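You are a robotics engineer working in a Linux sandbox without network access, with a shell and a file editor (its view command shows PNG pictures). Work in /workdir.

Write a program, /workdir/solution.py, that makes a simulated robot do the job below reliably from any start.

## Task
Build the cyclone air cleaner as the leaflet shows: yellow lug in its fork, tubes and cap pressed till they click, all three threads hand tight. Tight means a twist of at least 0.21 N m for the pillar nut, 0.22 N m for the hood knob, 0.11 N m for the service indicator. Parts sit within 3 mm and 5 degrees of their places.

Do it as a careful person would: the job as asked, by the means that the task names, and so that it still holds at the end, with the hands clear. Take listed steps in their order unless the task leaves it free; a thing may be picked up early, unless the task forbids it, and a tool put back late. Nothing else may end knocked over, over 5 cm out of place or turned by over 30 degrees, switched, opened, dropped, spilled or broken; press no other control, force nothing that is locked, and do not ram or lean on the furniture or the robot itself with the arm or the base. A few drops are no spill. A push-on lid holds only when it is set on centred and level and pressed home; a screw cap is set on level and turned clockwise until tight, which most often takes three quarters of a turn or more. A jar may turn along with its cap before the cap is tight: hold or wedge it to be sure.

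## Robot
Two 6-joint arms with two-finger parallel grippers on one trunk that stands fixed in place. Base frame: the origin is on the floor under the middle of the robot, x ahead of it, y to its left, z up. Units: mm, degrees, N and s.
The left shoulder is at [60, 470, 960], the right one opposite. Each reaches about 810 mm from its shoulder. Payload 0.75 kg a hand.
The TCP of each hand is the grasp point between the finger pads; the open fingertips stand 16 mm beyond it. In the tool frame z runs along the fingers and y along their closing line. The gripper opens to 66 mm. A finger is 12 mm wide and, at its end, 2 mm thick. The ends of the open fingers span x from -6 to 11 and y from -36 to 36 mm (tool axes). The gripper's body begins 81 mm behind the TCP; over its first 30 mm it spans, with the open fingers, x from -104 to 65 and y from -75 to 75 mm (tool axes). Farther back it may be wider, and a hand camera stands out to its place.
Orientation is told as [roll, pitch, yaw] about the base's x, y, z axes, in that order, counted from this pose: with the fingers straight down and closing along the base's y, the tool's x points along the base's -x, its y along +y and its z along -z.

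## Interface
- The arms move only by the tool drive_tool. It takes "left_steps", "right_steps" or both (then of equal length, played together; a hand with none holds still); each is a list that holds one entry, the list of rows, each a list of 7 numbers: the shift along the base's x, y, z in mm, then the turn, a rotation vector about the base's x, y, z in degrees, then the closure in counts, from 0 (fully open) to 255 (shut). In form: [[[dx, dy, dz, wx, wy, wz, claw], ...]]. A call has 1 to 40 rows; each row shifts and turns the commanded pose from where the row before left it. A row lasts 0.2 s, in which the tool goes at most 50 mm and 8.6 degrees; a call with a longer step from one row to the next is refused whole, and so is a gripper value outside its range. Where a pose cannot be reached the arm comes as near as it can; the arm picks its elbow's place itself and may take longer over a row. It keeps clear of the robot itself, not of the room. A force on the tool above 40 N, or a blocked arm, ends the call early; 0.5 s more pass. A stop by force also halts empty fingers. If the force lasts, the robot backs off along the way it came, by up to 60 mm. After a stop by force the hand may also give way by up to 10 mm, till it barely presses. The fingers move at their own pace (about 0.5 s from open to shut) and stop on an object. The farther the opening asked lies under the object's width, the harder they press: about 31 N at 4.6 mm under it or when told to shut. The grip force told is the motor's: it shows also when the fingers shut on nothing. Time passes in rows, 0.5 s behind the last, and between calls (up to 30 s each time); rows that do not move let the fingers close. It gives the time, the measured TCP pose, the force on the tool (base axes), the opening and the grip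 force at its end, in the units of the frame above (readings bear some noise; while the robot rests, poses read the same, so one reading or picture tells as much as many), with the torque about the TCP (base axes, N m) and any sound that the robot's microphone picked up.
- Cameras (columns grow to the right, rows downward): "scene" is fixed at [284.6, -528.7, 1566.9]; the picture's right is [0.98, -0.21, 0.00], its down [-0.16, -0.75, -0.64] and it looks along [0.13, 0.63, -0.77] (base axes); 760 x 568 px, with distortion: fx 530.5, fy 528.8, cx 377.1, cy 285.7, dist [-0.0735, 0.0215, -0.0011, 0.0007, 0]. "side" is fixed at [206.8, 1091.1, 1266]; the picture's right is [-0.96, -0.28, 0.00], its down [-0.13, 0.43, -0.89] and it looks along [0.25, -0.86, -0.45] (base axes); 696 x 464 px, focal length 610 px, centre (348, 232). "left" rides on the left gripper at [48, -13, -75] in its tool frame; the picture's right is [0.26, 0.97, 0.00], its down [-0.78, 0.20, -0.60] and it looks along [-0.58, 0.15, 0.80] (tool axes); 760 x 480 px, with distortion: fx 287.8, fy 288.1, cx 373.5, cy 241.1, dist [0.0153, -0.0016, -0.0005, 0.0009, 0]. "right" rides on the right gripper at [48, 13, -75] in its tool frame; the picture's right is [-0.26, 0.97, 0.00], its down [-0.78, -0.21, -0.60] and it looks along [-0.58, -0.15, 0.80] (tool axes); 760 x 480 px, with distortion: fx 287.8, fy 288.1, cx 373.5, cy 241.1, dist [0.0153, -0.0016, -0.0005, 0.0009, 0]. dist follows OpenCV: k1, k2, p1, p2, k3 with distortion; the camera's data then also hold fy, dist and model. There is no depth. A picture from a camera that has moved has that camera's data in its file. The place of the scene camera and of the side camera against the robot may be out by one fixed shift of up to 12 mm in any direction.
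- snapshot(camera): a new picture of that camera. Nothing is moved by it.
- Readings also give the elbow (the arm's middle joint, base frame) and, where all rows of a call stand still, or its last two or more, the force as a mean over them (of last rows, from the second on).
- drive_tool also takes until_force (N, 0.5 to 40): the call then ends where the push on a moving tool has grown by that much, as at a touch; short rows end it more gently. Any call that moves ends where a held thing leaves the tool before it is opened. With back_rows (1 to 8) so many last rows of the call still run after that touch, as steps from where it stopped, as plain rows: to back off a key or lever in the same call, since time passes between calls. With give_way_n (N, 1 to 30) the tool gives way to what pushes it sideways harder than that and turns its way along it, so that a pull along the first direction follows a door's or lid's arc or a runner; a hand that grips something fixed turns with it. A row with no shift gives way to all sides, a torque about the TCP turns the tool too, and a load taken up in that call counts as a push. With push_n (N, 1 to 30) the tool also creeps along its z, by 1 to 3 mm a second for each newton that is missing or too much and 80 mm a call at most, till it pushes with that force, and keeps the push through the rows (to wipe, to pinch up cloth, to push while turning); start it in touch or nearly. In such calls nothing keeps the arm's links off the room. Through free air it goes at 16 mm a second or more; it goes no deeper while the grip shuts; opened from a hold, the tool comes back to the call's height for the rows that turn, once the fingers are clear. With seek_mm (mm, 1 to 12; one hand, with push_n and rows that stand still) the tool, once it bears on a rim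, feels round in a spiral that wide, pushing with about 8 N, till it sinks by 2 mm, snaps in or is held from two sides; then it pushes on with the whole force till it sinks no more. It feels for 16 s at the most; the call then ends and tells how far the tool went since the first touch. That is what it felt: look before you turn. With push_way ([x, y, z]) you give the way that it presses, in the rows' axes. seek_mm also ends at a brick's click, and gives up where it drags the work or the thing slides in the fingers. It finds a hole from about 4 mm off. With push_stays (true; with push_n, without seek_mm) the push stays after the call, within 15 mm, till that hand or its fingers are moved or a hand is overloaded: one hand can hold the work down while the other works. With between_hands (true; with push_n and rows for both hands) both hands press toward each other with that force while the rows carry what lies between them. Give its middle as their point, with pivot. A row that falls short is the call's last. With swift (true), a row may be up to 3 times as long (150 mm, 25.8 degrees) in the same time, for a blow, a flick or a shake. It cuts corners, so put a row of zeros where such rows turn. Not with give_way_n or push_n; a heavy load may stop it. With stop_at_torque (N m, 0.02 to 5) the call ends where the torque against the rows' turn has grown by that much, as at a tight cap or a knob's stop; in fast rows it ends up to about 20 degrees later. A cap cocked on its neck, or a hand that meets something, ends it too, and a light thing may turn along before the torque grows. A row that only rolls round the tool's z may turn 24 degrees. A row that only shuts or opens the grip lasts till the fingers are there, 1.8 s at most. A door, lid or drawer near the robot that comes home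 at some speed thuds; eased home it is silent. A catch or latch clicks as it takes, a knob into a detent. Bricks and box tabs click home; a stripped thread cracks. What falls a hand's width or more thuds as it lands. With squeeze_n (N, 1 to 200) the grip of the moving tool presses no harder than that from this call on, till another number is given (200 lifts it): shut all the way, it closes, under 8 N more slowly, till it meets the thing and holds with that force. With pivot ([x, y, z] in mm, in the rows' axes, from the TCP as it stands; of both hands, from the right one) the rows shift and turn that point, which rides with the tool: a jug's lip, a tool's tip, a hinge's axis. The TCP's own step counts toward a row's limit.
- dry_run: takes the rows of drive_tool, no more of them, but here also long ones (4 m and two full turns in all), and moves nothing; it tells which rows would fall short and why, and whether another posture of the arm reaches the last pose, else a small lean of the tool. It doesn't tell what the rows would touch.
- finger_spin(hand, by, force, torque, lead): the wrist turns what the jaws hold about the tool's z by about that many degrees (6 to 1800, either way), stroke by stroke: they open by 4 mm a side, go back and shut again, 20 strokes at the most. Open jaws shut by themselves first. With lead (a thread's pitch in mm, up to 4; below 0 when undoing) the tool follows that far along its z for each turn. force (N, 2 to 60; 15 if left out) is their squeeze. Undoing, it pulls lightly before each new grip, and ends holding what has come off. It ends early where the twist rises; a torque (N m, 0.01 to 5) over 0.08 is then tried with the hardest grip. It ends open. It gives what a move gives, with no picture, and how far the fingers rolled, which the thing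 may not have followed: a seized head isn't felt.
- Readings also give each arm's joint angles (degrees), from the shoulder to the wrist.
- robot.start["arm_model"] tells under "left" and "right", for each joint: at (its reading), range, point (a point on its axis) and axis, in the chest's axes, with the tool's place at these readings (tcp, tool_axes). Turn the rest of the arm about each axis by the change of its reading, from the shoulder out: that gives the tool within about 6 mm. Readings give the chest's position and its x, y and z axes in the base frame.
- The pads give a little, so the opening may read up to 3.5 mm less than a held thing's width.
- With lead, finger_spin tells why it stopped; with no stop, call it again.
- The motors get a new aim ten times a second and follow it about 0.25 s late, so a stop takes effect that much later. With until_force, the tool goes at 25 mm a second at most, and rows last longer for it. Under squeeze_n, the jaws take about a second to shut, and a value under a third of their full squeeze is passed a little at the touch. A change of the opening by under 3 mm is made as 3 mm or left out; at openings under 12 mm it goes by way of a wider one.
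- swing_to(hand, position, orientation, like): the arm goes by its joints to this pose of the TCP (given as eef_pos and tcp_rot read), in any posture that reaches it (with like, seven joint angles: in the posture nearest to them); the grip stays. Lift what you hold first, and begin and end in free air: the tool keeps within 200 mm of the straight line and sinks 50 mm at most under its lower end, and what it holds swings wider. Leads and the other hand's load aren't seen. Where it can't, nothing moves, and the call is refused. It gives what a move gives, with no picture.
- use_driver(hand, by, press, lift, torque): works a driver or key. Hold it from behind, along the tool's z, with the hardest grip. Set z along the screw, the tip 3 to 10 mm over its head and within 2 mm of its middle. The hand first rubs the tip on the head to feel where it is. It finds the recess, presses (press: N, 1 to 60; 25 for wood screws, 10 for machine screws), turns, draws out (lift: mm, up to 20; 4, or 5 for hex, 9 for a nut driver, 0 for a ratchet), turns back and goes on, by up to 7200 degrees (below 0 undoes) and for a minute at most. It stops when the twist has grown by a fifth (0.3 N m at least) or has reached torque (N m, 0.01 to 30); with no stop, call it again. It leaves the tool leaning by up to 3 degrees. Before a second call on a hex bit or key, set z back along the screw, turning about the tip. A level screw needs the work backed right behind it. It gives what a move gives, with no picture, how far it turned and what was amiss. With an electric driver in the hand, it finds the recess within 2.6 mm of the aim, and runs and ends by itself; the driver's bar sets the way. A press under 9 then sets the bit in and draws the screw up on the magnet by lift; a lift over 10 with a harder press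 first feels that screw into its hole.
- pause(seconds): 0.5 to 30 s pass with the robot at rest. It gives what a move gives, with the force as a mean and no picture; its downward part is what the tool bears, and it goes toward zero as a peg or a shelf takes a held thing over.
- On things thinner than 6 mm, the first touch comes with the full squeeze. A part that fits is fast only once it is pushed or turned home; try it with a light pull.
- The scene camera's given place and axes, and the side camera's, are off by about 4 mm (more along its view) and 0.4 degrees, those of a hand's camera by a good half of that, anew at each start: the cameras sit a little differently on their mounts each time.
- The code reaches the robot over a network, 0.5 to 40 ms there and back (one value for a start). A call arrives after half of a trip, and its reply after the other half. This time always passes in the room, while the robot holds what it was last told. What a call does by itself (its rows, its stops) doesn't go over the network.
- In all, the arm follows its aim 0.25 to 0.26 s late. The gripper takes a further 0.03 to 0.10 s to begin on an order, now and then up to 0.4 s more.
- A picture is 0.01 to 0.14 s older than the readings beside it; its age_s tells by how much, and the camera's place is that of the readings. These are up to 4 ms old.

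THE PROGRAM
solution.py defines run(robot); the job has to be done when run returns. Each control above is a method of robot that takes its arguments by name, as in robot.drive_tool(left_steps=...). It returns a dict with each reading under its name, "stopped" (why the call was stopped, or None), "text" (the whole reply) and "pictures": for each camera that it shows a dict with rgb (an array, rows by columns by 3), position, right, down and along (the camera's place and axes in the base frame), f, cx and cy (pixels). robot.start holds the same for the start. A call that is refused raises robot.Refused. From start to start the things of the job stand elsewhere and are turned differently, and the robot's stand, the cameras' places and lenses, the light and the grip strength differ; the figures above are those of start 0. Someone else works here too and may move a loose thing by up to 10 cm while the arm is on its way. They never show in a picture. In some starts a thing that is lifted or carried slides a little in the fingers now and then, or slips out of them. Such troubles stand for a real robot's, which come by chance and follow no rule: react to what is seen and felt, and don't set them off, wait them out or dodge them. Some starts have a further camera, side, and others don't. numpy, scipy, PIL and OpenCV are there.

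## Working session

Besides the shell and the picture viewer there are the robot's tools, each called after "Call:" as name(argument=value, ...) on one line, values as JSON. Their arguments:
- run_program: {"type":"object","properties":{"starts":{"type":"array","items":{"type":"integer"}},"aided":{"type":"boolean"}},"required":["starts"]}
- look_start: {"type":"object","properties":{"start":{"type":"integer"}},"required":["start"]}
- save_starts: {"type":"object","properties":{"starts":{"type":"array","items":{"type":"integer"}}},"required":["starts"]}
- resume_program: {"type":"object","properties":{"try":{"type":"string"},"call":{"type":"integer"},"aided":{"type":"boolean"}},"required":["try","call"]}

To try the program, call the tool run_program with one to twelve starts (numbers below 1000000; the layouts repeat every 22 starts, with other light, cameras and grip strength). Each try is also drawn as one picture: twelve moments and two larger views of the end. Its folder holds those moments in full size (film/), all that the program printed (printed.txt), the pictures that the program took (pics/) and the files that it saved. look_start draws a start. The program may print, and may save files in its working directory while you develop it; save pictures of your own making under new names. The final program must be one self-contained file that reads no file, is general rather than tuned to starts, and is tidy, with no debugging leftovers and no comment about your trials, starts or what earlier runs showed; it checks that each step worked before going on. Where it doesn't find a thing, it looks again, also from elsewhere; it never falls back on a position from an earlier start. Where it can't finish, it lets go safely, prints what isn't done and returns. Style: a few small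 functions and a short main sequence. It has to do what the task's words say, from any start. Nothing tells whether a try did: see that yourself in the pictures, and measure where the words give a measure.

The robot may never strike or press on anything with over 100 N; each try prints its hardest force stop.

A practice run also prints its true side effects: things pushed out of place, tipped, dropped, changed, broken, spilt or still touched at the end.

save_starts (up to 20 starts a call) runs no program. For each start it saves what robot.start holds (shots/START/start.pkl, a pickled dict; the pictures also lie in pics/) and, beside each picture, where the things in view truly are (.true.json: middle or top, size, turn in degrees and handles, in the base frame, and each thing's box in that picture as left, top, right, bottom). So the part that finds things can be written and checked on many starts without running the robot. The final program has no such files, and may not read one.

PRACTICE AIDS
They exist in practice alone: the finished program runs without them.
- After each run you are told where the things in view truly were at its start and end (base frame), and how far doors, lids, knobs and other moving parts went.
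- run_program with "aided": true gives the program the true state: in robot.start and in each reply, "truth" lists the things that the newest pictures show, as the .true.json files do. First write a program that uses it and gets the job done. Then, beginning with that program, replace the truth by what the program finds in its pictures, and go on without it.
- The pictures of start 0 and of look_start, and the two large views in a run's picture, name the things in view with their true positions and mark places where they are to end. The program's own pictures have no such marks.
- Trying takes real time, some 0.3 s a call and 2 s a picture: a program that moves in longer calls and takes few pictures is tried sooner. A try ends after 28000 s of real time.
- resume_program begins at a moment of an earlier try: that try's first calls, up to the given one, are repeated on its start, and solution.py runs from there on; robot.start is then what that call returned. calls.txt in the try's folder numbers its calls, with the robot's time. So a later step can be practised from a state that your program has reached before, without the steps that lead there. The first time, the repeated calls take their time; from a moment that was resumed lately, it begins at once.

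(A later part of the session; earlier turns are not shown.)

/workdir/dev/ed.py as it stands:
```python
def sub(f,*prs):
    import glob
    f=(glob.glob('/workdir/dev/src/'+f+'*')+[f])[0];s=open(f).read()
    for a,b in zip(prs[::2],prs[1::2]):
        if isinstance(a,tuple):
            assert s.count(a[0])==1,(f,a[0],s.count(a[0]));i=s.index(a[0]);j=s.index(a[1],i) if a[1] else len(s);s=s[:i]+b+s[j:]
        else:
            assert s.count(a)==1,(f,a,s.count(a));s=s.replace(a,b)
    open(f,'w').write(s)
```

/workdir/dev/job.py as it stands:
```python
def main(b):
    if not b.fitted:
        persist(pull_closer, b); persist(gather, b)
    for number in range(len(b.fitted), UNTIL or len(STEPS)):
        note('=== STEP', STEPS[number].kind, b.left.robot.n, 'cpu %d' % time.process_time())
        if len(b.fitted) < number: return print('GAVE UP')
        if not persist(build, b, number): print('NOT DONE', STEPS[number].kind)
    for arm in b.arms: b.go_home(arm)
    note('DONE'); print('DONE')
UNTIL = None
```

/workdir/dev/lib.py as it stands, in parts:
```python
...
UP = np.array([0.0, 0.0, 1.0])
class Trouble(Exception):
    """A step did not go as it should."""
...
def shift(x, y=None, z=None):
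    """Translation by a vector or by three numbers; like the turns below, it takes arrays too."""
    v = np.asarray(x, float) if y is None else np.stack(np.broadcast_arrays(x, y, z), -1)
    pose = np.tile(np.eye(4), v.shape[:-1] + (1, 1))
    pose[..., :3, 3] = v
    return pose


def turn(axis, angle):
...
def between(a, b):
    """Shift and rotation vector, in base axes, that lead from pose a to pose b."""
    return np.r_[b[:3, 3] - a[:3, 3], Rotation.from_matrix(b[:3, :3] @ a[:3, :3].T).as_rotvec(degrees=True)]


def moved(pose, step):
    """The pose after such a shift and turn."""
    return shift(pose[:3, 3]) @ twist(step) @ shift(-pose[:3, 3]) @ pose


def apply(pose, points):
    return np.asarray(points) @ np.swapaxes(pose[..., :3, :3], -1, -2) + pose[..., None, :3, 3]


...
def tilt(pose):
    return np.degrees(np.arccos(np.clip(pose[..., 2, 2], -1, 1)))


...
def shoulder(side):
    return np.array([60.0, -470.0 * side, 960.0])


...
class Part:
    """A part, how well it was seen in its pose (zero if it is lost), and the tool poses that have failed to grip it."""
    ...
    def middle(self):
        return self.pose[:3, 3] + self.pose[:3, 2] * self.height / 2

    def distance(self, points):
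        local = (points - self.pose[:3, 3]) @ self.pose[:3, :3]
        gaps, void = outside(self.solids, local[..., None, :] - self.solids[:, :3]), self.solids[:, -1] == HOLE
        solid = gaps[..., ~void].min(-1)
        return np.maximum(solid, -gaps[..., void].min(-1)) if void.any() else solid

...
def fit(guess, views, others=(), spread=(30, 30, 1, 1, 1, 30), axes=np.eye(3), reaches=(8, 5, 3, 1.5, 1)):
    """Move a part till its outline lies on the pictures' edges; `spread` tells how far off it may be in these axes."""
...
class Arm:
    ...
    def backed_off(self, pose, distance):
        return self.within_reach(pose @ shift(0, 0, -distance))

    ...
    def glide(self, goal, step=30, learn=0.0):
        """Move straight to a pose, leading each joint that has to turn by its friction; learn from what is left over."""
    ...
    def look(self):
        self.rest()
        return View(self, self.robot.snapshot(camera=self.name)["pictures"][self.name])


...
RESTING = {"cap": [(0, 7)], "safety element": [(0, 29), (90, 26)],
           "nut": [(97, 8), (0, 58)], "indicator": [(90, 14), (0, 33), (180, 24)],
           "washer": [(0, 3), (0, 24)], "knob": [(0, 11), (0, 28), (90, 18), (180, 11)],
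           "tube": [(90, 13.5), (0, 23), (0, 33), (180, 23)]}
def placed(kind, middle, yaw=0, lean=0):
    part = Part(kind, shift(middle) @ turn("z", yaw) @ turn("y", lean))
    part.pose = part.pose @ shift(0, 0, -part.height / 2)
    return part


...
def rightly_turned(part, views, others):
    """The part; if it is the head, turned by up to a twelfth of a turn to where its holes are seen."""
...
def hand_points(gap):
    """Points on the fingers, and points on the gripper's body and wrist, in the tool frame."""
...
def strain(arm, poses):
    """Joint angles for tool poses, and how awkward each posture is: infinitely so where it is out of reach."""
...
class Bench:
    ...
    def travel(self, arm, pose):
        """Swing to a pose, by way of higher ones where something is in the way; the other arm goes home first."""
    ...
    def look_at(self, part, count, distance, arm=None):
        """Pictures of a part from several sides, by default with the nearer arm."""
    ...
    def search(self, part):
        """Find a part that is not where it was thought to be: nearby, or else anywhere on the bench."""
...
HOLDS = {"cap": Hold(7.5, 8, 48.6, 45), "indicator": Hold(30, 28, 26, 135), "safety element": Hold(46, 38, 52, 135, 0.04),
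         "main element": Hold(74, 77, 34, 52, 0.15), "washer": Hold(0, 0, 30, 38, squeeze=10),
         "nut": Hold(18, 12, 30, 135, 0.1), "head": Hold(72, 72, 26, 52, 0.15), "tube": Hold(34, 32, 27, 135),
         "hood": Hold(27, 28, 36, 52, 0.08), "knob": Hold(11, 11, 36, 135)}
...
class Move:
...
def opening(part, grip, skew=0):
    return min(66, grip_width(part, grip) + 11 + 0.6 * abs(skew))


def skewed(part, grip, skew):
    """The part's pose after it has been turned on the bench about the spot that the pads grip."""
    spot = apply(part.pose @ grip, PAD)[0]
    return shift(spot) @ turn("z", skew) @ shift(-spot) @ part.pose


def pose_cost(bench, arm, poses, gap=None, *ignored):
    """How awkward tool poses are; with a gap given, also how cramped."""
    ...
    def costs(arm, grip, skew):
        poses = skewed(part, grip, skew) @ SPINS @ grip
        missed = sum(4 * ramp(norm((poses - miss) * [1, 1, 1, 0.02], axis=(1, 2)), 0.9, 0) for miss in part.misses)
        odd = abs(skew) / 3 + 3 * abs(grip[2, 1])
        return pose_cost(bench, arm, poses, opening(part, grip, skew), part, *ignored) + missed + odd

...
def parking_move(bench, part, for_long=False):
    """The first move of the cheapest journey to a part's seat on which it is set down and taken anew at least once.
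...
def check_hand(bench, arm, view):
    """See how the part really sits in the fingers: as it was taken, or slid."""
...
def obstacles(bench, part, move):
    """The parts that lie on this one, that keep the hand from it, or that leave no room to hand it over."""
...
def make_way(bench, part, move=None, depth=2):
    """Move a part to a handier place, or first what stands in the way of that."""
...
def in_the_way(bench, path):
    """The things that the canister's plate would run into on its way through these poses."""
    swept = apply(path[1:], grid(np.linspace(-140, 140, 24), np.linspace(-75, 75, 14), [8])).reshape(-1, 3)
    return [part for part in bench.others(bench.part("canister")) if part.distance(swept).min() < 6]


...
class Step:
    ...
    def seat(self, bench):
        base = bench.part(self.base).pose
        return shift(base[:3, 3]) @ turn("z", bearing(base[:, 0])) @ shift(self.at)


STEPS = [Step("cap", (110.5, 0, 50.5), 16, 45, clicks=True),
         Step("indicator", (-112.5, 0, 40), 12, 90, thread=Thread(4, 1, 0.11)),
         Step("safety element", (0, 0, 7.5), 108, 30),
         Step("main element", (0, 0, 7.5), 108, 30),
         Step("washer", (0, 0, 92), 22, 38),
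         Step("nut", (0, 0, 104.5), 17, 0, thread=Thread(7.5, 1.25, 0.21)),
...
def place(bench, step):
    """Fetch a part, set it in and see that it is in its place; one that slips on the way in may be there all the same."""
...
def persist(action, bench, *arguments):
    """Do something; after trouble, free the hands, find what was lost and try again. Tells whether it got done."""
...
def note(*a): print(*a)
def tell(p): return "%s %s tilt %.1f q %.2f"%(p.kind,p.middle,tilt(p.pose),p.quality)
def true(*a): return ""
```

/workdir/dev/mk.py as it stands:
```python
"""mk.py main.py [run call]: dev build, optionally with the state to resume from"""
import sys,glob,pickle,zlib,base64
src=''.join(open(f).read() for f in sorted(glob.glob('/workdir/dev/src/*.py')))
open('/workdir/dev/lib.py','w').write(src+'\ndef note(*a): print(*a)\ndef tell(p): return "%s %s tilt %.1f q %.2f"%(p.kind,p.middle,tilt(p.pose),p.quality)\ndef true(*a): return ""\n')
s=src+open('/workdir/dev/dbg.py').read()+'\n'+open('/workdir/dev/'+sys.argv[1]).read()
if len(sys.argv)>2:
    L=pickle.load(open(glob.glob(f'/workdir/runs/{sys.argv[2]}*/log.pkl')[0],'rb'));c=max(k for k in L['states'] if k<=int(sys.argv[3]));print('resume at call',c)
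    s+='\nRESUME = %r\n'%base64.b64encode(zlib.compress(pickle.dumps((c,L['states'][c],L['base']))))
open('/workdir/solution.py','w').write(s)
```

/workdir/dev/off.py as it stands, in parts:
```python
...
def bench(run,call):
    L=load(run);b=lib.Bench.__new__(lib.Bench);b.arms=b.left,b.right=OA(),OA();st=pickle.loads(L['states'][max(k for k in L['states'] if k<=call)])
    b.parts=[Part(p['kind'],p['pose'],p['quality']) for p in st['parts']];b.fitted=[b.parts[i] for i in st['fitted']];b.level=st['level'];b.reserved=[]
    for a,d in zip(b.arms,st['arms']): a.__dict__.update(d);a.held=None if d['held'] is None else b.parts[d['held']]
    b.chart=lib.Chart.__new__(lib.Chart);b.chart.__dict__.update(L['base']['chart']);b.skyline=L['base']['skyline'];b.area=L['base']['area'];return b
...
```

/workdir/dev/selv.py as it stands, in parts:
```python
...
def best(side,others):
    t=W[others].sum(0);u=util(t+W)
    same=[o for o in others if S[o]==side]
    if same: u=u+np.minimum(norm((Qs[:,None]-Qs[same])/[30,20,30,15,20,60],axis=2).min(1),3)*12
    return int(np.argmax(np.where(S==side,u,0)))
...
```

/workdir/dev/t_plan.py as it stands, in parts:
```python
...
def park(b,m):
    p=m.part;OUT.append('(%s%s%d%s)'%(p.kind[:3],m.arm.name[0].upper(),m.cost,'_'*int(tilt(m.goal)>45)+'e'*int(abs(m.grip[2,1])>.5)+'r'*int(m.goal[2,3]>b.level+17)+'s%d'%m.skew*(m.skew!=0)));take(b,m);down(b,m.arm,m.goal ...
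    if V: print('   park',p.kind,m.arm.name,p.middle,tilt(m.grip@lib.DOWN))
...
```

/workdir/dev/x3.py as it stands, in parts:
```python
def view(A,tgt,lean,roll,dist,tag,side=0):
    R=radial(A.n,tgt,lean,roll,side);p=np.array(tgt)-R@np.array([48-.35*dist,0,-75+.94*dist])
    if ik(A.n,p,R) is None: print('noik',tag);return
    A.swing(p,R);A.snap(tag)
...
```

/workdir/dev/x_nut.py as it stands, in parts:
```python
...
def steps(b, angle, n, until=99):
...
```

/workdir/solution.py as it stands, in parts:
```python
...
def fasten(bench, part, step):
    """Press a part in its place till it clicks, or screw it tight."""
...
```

```bash
cd /workdir/dev; cp -r src src_old3; cat > e1.py <<'E'
from ed import sub
sub('55','''    inside = any(norm(part.middle - other.middle) < 10 or (other.distance(core) < -2.5).mean() > 0.08 for other in others)
''','''    inside = any(norm(part.middle - other.middle) < (21 if other.kind == part.kind else 10)
                 or (other.distance(core) < -2.5).mean() > 0.08 for other in others)
''',
('def look_alikes(part):','    if part.kind in RESTING and tilt(part.pose) > 45:'),'''def flips(part):
    """The part turned end for end, if it then looks much the same."""
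    changes = [turn("z", 180)] if part.kind in ("canister", "rack") else []
    if part.kind in ("tube", "knob"):
        changes = [shift(0, 0, part.height + along) @ turn("y", 180) for along in (-3, 3)]
    return [Part(part.kind, part.pose @ change) for change in changes]


def look_alikes(part):
    """A part in its pose, in nearby ones, and flipped."""
''',('    if part.kind in RESTING and tilt(part.pose) > 45:','\n\ndef rightly_turned'),'''    yaws = (0, -9, -4, 4, 9) if part.kind in RESTING and tilt(part.pose) > 45 else (0,)
    return [Part(part.kind, moved(part.pose, [0, 0, 0, 0, 0, yaw])) for yaw in yaws] + flips(part)
''')
sub('70','''def pose_cost(bench, arm, poses, gap=None, *ignored):
    """How awkward tool poses are; with a gap given, also how cramped."""''','''def pose_cost(bench, arm, poses, gap=None, *ignored, margin=0):
    """How awkward tool poses are; with a gap given, also how cramped."""''',
'''gap, *ignored, limit=12)''','''gap, *ignored, limit=12) - margin''',
'''        costs[k] = pose_cost(bench, bench.left, poses, opening(part, grip), part) + arriving / 2 + wound
''','''        margin = 4 if part.kind == "tube" else 0
        costs[k] = pose_cost(bench, bench.left, poses, opening(part, grip), part, margin=margin) + arriving / 2 + wound
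''')
sub('75',('    bench.travel(arm, arm.backed_off(skewed(','    note(\'  hover q'),'''    pose, hover = skewed(part, move.grip, move.skew) @ move.grip, 35 + part.radius
    bench.travel(arm, arm.backed_off(pose, 135 if part.kind == "nut" else hover))
    if part.kind == "nut":
        arm.glide(arm.backed_off(pose, hover), 15)
    views, others = [arm.look()], bench.others(part)
    seen, *flipped = (fit(guess, views, others, (20, 20, 1, 2, 2, 30))
                      for guess in (rightly_turned(part, views, others), *flips(part)))
    if flipped: note('  flips %.2f' % seen.quality, *['%.2f' % f.quality for f in flipped])  # DEV
    seen = next((other for other in flipped if other.quality > seen.quality + 0.04), seen)
''',
'''    part.pose, arm.grasp = seen.pose, inv(view.tool) @ seen.pose
''','''    part.pose, arm.grasp = seen.pose, inv(view.tool) @ seen.pose
    return seen.quality


def check_way_up(bench, arm, view, quality):
    """Make sure that the held part would not be seen much better the other way up."""
    for guess in flips(arm.held):
        seen = fit(guess, [view], bench.others(arm.held), (4, 0.3, 3, 0.3, 8, 0.3), view.tool[:3, :3])
        note('  flip in hand %.2f %.2f' % (quality, seen.quality))  # DEV
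        if seen.quality > quality + 0.12:
            arm.grasp = inv(view.tool) @ seen.pose
            raise Trouble(f"the {arm.held.kind} is held the wrong way up")
''','''    """See how the part really sits in the fingers: as it was taken, or slid."""''','''    """See how the part really sits in the fingers, as it was taken or slid; returns how well it is seen."""''',
'''    check_hand(bench, arm, view)
    return view''','''    check_way_up(bench, arm, view, check_hand(bench, arm, view))
    return view''')
sub('77',('def make_way(','\n\ndef fetch'),'''def make_way(bench, part, move=None, waiting=()):
    """Move a part to a handier place, or first what stands in the way of that; tells whether there was such a move."""
    move = move or parking_move(bench, part, for_long=True)
    for obstacle in obstacles(bench, part, move) if len(waiting) < 2 else ():
        for clearing in ("hood", "cap") if obstacle not in waiting else ():
            with bench.keeping_clear([placed(clearing, (*part.middle[:2], bench.level + 7))]):
                if make_way(bench, obstacle, waiting=(*waiting, part)):
                    return True
    if np.isfinite(move.cost):
        park(bench, move)
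    return np.isfinite(move.cost)
''','''            make_way(bench, parts[0], detour)
''','''            if not make_way(bench, parts[0], detour):
                bench.search(parts[0])
''','''            total = cost + sway / 5 + strain(bench.left, ends)[1].sum()
            if total < best[0]:''','''            total = cost + sway / 5 + strain(bench.left, ends)[1].sum()
            if total < best[0] and canister.distance(apply(grip, hand_points(26)[0])).min() > 6:''',
'''        bench.reserved = [Part("canister", pose) for pose in path[::-3]]
        for _ in range(12):
            for part in in_the_way(bench, path)[:1]:
                make_way(bench, part)
        bench.reserved = []
''','''        with bench.keeping_clear([Part("canister", pose) for pose in path[::-3]]):
            for _ in range(12):
                if not any(make_way(bench, part) for part in in_the_way(bench, path) if part.kind in HOLDS):
                    break
''')
sub('60','''    def follow(self''','''    @contextmanager
    def keeping_clear(self, shapes):
        """Meanwhile nothing is set down where these shapes are."""
        before, self.reserved = self.reserved, self.reserved + shapes
        try:
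            yield
        finally:
            self.reserved = before

    def follow(self''')
sub('10','from contextlib import suppress','from contextlib import contextmanager, suppress')
sub('80',('SEEK = [','\n\ndef lower'),'''SEEK = [(0, 0, 0), (-0.7, 0.4, 2.5), (-1.5, 0, -2.5), (0, 1.5, 5), (0, -1.5, -5), (1.5, 0, 0),
        (-2, -2, -2.5), (-2, 2, 2.5), (2, 2, 7.5), (2, -2, -7.5), (-3.5, 0, 0), (3.5, 0, 0), (0, 3.5, 0), (0, -3.5, 0)]
''',
('def is_seated(','def place('),'''def has_clicked(bench, step):
    return step.clicks and "snap" in bench.left.heard


def is_seated(bench, part, step, sunk=0):
    """Look at the canister, and tell whether the part sits in its place, or so much deeper on its thread."""
    believed, part.pose = part.pose, shift(-sunk * UP) @ step.seat(bench)
    for count in (2, 4):
        views, others = bench.look_at(part, count, 180 + part.size, bench.left), bench.others(part)
        bench.follow(bench.part("canister"), views, 0.25)
        part.pose = shift(-sunk * UP) @ step.seat(bench)
        guesses = [rightly_turned(part, views, others)]
        if step.clicks and not has_clicked(bench, step):
            guesses += look_alikes(Part(part.kind, shift(12 * UP) @ part.pose))
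        seen = max((fit(guess, views, others, (4, 4, 1, 0.3, 0.3, 4), reaches=(5, 3, 2, 1)) for guess in guesses),
                   key=lambda fitted: fitted.quality)
        off = between(part.pose, seen.pose)
        note('SEATED?', tell(seen), off, true(part.kind, seen.middle))  # DEV
        if seen.quality > 0.25 and norm(off[:2]) < 4 and off[2] < 4 and abs(off[5]) < 8:
            part.pose, part.quality = moved(part.pose, off * [1, 1, 0, 0, 0, 1]), seen.quality
            return True
    if not has_clicked(bench, step):
        part.pose, part.quality = (seen.pose, seen.quality) if seen.quality > 0.45 else (believed, 0)
    return has_clicked(bench, step)


''','''    if step.clicks and "snap" not in bench.left.heard and not poke''','''    if step.clicks and not has_clicked(bench, step) and not poke''')
E
python e1.py && python mk.py job.py && export OMP_NUM_THREADS=1 OPENBLAS_NUM_THREADS=1 && cat t_plan.py && cat par.sh
```

```text
"""plan the whole job offline with perfect execution"""
from off import *
import time
OA.quiet=True;V='-v' in sys.argv;OUT=[]
lib.note=(lambda *a:print(*a)) if V else (lambda *a:None)
def trav(b,arm,pose):
    try: b.travel(arm,pose)
    except lib.Trouble as e: OUT.append('!NOWAY');arm.read=lib.inverse(arm.side,pose)[0]
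    q=arm.q
    if ((q<lib.JOINT_LOW-5)|(q>lib.JOINT_HIGH+6)).any(): OUT.append('!LIM%s'%q.round())
def take(b,m):
    a=m.arm;p=m.part;p.pose=lib.skewed(p,m.grip,m.skew);trav(b,a,a.backed_off(p.pose@m.grip,35+p.radius));a.read=lib.inverse(a.side,p.pose@m.grip)[0];a.held=p;a.grasp=inv(m.grip);a.gap=lib.grip_width(p,m.grip);a.read=a.raised(a.q,50);return True
def down(b,a,g,above=10):
    trav(b,a,lib.forward(a.side,a.raised(lib.inverse(a.side,shift(0,0,above)@g@inv(a.grasp))[0],25)));a.held.pose=g;a.read=lib.inverse(a.side,a.backed_off(g@inv(a.grasp),50))[0];a.held=None;a.gap=66
def park(b,m):
    p=m.part;OUT.append('(%s%s%d%s)'%(p.kind[:3],m.arm.name[0].upper(),m.cost,'_'*int(tilt(m.goal)>45)+'e'*int(abs(m.grip[2,1])>.5)+'r'*int(m.goal[2,3]>b.level+17)+'s%d'%m.skew*(m.skew!=0)));take(b,m);down(b,m.arm,m.goal)
    if V: print('   park',p.kind,m.arm.name,p.middle,tilt(m.grip@lib.DOWN))
def pull(b,s,e):
    C=b.part('canister');trav(b,b.left,b.left.backed_off(s,55));OUT.append('PULL%d/%d'%(norm((e-s)[:3,3]),tilt(s@lib.DOWN)));r=b.hand_room(b.left,np.array([s,e]),26,C)
    if r.min()<3: OUT.append('!ROOM%d'%r.min())
    C.pose=e@inv(s)@C.pose;b.left.read=lib.inverse(-1,b.left.backed_off(e,50))[0]
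lib.take,lib.park,lib.pull=take,park,pull
for i in [int(a) for a in sys.argv[1:] if a!='-v']*(__name__=='__main__'):
    b=cached(i);OUT.clear();t0=time.time();b.search=lambda p:OUT.append('?'+p.kind[:3])
    for p in b.parts:
        if p.kind in('tube','nut') and min(norm(p.middle-t['c']) for t in tru(i) if t['kind']==p.kind)>40: b.parts.remove(p)
    try: lib.pull_closer(b);OUT.append('G');lib.gather(b);OUT.append('|')
    except lib.Trouble as e: OUT.append('!!'+str(e))
    for s in lib.STEPS:
        if not [p for p in b.loose() if p.kind==s.kind]: continue
        try:
            m=lib.fetch(b,s);p=m.part;down(b,b.left,m.goal,s.above);OUT.append('%s%d'%(s.kind[:3],m.cost))
        except lib.Trouble as e: OUT.append('!!'+str(e));p=[p for p in b.loose() if p.kind==s.kind][0];p.pose=s.seat(b)
        b.fitted.append(p)
    print(i,'%ds'%(time.time()-t0),*[k+('x%d'%n if (n:=len(list(g)))>1 else '') for k,g in lib.itertools.groupby(o.replace("the ",'').replace(" can't be picked up",'') for o in OUT if not(o[:3].isalpha() and o[3:].isdigit() and int(o[3:])<7))],flush=True)
#!/bin/bash
# par.sh script.py : run over the 22 layouts on two cores
export OMP_NUM_THREADS=1 OPENBLAS_NUM_THREADS=1; cd /workdir/dev
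python $1 $(seq 0 10) > /tmp/o1 2>&1 & python $1 $(seq 11 21) > /tmp/o2 2>&1; wait; cat /tmp/o1 /tmp/o2
```

```bash
cd /workdir/dev; cat > e1.py <<'E'
from ed import sub
sub('77','placed(clearing, (*part.middle[:2], bench.level + 7))','Part(clearing, shift(*part.middle[:2], bench.level))')
sub('80','''    """Fetch a part, set it in and see that it is in its place; one that slips on the way in may be there all the same."""''',
'''    """Fetch a part and set it in; one that slips on the way in may be in its place all the same."""''',
'''    if not is_seated(bench, move.part, step):
        raise Trouble(f"the {step.kind} is not in its place")
''','',
('    for part in bench.fitted[number:]:','\n\ndef free_hands'),'''    if len(bench.fitted) == number:
        place(bench, step)
    part = bench.fitted[number]
    if not is_seated(bench, part, step):
        bench.fitted.remove(part)
        raise Trouble(f"the {step.kind} is not in its place")
    fasten(bench, part, step)
''',
('def is_seated(','    for count in (2, 4)'),'''def is_seated(bench, part, step):
    """Look at the canister, and tell whether the part sits in its place, as far down its thread as it was turned."""
    sunk = np.clip((step.seat(bench) - part.pose)[2, 3], 0, step.thread.length if step.thread else 0)
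    believed, part.pose = part.pose, shift(-sunk * UP) @ step.seat(bench)
''','is_seated(bench, part, step, step.thread.length)','is_seated(bench, part, step)')
E
python e1.py && python mk.py job.py && cat > final.py <<'E'
"""final.py: the self-contained program"""
import glob
s=''.join(l for f in sorted(glob.glob('/workdir/dev/src/*.py')) for l in open(f) if not l.rstrip().endswith('# DEV'))
while '\n\n\n\n' in s: s=s.replace('\n\n\n\n','\n\n\n')
compile(s,'solution.py','exec');open('/workdir/solution.py','w').write(s);L=s.split('\n');print(len(L),'lines, longest',max(map(len,L)))
E
timeout 570 ./par.sh t_plan.py
```

```text
0 35s (tubL8_) PULL80/0 G | (capR9r) (indR9_r) (wasR13) (nutR16_r) (nutL9r) (tubL10_) tub9 (tubL14_e) (tubL8_)x5 tub14 (hooL8) (knoR6r)
1 31s (nutL11_) PULL149/0 G | (capR4) (indL9_) (wasR10) (nutL7) (tubL9_) (tubL11_) (tubR20_es12) (tubL15_e) (tubR10_r)x2 (hooR6r) (knoR4)
2 24s (safL4) PULL140/0 G | (capR6) (nutL19_) (nutL8) tub7 (tubL15_e) (tubR11_r) (tubR11_) (hooR6r) (knoR4)
3 24s (safL4) (tubL6_) (tubL8_) (tubL10_) PULL130/0 G | (capR8) (indR10_r) was7 (nutR18_r) (nutR12r) (nutL4) tub7 tub8 (tubL23_s24) (hooR9r) (knoR7)
4 26s PULL170/0 G | (capR5) (indR9_) (nutR14_) (nutL7) tub7 (tubL12_) (tubL8_) tub8 (tubR12_r) (tubR10_) (hooR5r) (knoR9_r) (knoL5)
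5 24s (maiL4) (safL4) PULL189/0 G (tubL20s-24) | (capR7) (indR8_r) (wasR8) (tubL12_) (nutR21_) (nutL14_) (nutL8) (tubL13_e) (hooR5) (knoR3)
6 30s (tubL11_e) (nutL34_) PULL50/0 G (tubL8_) | (capR5) (indR7_r) (nutL8r) tub7 (tubL10_) (tubL13_e) (tubR10_) (hooR4r) (knoR4)
7 30s (safL4) PULL160/0 G (tubL8_) | (capR5) (indR11_er) (wasR10) (nutL18) (tubR9_) (tubR10_)x2 tub8 (tubR10_) (tubR9_) (hooR14) (hooL8) (knoR4)
8 25s PULL80/0 G | (capR6) (indL17_e) (wasR11) (nutL11_) (nutL7) tub12 (tubR14_e) (tubR10_r) (tubR15_e) (hooR5r) (knoR4)
9 29s PULL60/0 G | (capR5) (indR7_r) (nutR24_) (nutL10r) tub11 (tubL13_e) tub8 (tubL9_) (tubR14_e) (hooR4r) (knoR4)
10 24s (safL3) (knoL9) (nutR24_) (tubL8_) PULL130/0 G | (capR8) (indR10_r) (wasR11) (nutR16_) (nutR10r) (tubL17_e) tub8 (tubR10_r)x2 (hooL9)
11 32s (safL3) (tubL7_) PULL110/0 G | (capR9) (tubL6) (indR10_r) (wasR7) tub9 (tubL10_) (tubR15_er) (tubR10_r)x2 (hooR4r) (knoL4)
12 21s (tubL11_) PULL100/0 G | (capR9) (indR7_r) (nutR7r) tub15 (tubR10_r)x2 (hooR5r) (knoR5)
13 19s PULL209/0 G | (capR8) (indR7_r) (nutR15r) (tubL14_e) tub8 (tubR9_)x2 (hooR7)
14 41s G | (capR4) (indR10_r) (wasR9) (nutR26_) (nutL12_) (nutL7) (tubL7_) (tubL9_) (tubR11_)x2 (tubR17_e) (tubR9_) (hooR6r) (knoR3)
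15 31s (tubL6_)x2 PULL180/0 G | (capR7) (indL9_) (wasR12) (nutR22) (nutR6) (tubL9_) (tubL10_) (tubR11_r)x2 (hooR5r) (knoR7)
16 20s (safL3) PULL100/0 G | (capR9r) (indR7_r) was13 (nutR21_r) (nutL8r) tub8 tub7 (tubR14_r) tub8 (tubR11r) (hooR6r) (knoR7r)
17 25s PULL90/0 G | (knoR7) (capR5) (indR7_r) (nutL18_) (nutL7) (tubL14_e) (tubL12_) (tubR11_r) (tubR14_er) (tubR10_r) (hooR5r)
18 30s (safL5) (tubL8_)x2 PULL140/0 G | (capR5) (indL12_e) (wasR9) (nutR15_) (nutR9) tub8 (tubR14_e) (tubR9_) tub7 (tubR9_) tub8 (hooR10r) (hooL5) (knoR4)
19 30s (tubL7_) PULL89/0 G | (capR6) (indR7_r) (wasR6) (nutR10) (tubL9_) (tubR19_er) (tubR20rs-12) (tubR13) (tubR14_) (tubR10) (hooR12r) (hooL6) (knoR4)
20 27s (safL3) PULL59/0 G (tubL8_) | (capR7) (indR10_r) (nutL14_) (nutL8r) tub7x2 (tubL13_e) (tubR11_r) (tubR10_) (hooR9)
21 21s (safL4) (tubL7_) PULL70/0 G (tubL29_es24) | (capR7) (indR8_r) (wasR11) (nutR9r) (tubR10_r)x2 (hooR13) (knoR6)
```

```bash
cd /workdir/dev; cat > e1.py <<'E'
from ed import sub
sub('60','''self.parts, self.fitted, self.reserved = [], [], []''','''self.parts, self.fitted, self.reserved, self.steps = [], [], [], STEPS''')
sub('70','''next(step for step in STEPS if step.kind == part.kind)''','''next(step for step in bench.steps[len(bench.fitted):] if step.kind == part.kind)''')
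sub('80','''def lower(arm''','''def order_tubes(bench):
    """Fill the head's holes from the farthest to the nearest, so that the hand need not reach over fitted tubes."""
    eye = apply(inv(bench.part("canister").pose), shoulder(bench.left.side))[0]
    bench.steps = sorted(STEPS, key=lambda step: (list(HOLDS).index(step.kind), -norm(step.at - eye)))


def lower(arm''','''    persist(gather, bench)
    for number, step in enumerate(STEPS):''','''    order_tubes(bench)
    persist(gather, bench)
    for number, step in enumerate(bench.steps):''')
E
python e1.py; sed -i 's/persist(pull_closer, b); persist(gather, b)/persist(pull_closer, b); order_tubes(b); persist(gather, b)\n    order_tubes(b)/' job.py; sed -i 's/b.reserved=\[\]/b.reserved=[];b.steps=lib.STEPS/' off.py; sed -i "s/lib.pull_closer(b);/lib.pull_closer(b);lib.order_tubes(b);/; s/for s in lib.STEPS/for s in b.steps/" t_plan.py; python mk.py job.py; timeout 570 ./par.sh t_plan.py | sed 's/.*|//; s/(\(cap\|ind\|was\|nut\|hoo\|kno\)[^ ]* *//g'
```

```text
 tub7 (tubL7_) (tubL13_) 
 (tubL9_) (tubL8_) (tubR17_ers12) (tubL12_e) (tubR8_r) (tubR9_r) 
 (tubL12_e) (tubR8_r) (tubR12_r) 
 was7 tub7 (tubL23rs24) 
 tub7 (tubL9_) (tubR10_r) (tubR9_) 
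 (tubL8_) (tubL13_e) 
 tub7 (tubL7_) (tubL11_e) (tubR9) 
 (tubR7_) (tubR8_) (tubR7_r) (tubR8) (tubR9_r) 
 tub12 (tubR12_er) (tubR8_r) (tubR14_er) 
 (tubL10_e) (tubL6_) (tubL11_e) (tubR13_e) 
 (tubL14_e) (tubR7_r) (tubR8_r) 
 (tubL6) (tubR15_er) (tubR10_r)x2 
 tub12 (tubR8_r) (tubR10r) 
 (tubL12_e) (tubR8_) (tubR9_) 
 (tubL8_) (tubL7_) (tubR9_)x2 (tubR15_er) (tubR10_) 
 (tubL6_) tub7 (tubR8r) (tubR9_r) 
 was13 tub8 (tubR12_r) (tubR9r) 
 tub7 (tubL12_e) (tubL9_) (tubR9_r) (tubR12_er) (tubR9_r) 
 tub7 (tubL8_) (tubR12_e) (tubR7_) (tubR9_) 
 (tubL6_) (tubR12_e) (tubR15_s-12) (tubR9_) (tubR8_) 
 tub7 (tubL11_e) (tubR9_r) (tubR11_r) 
 (tubR8_r) (tubR10_r) 
```

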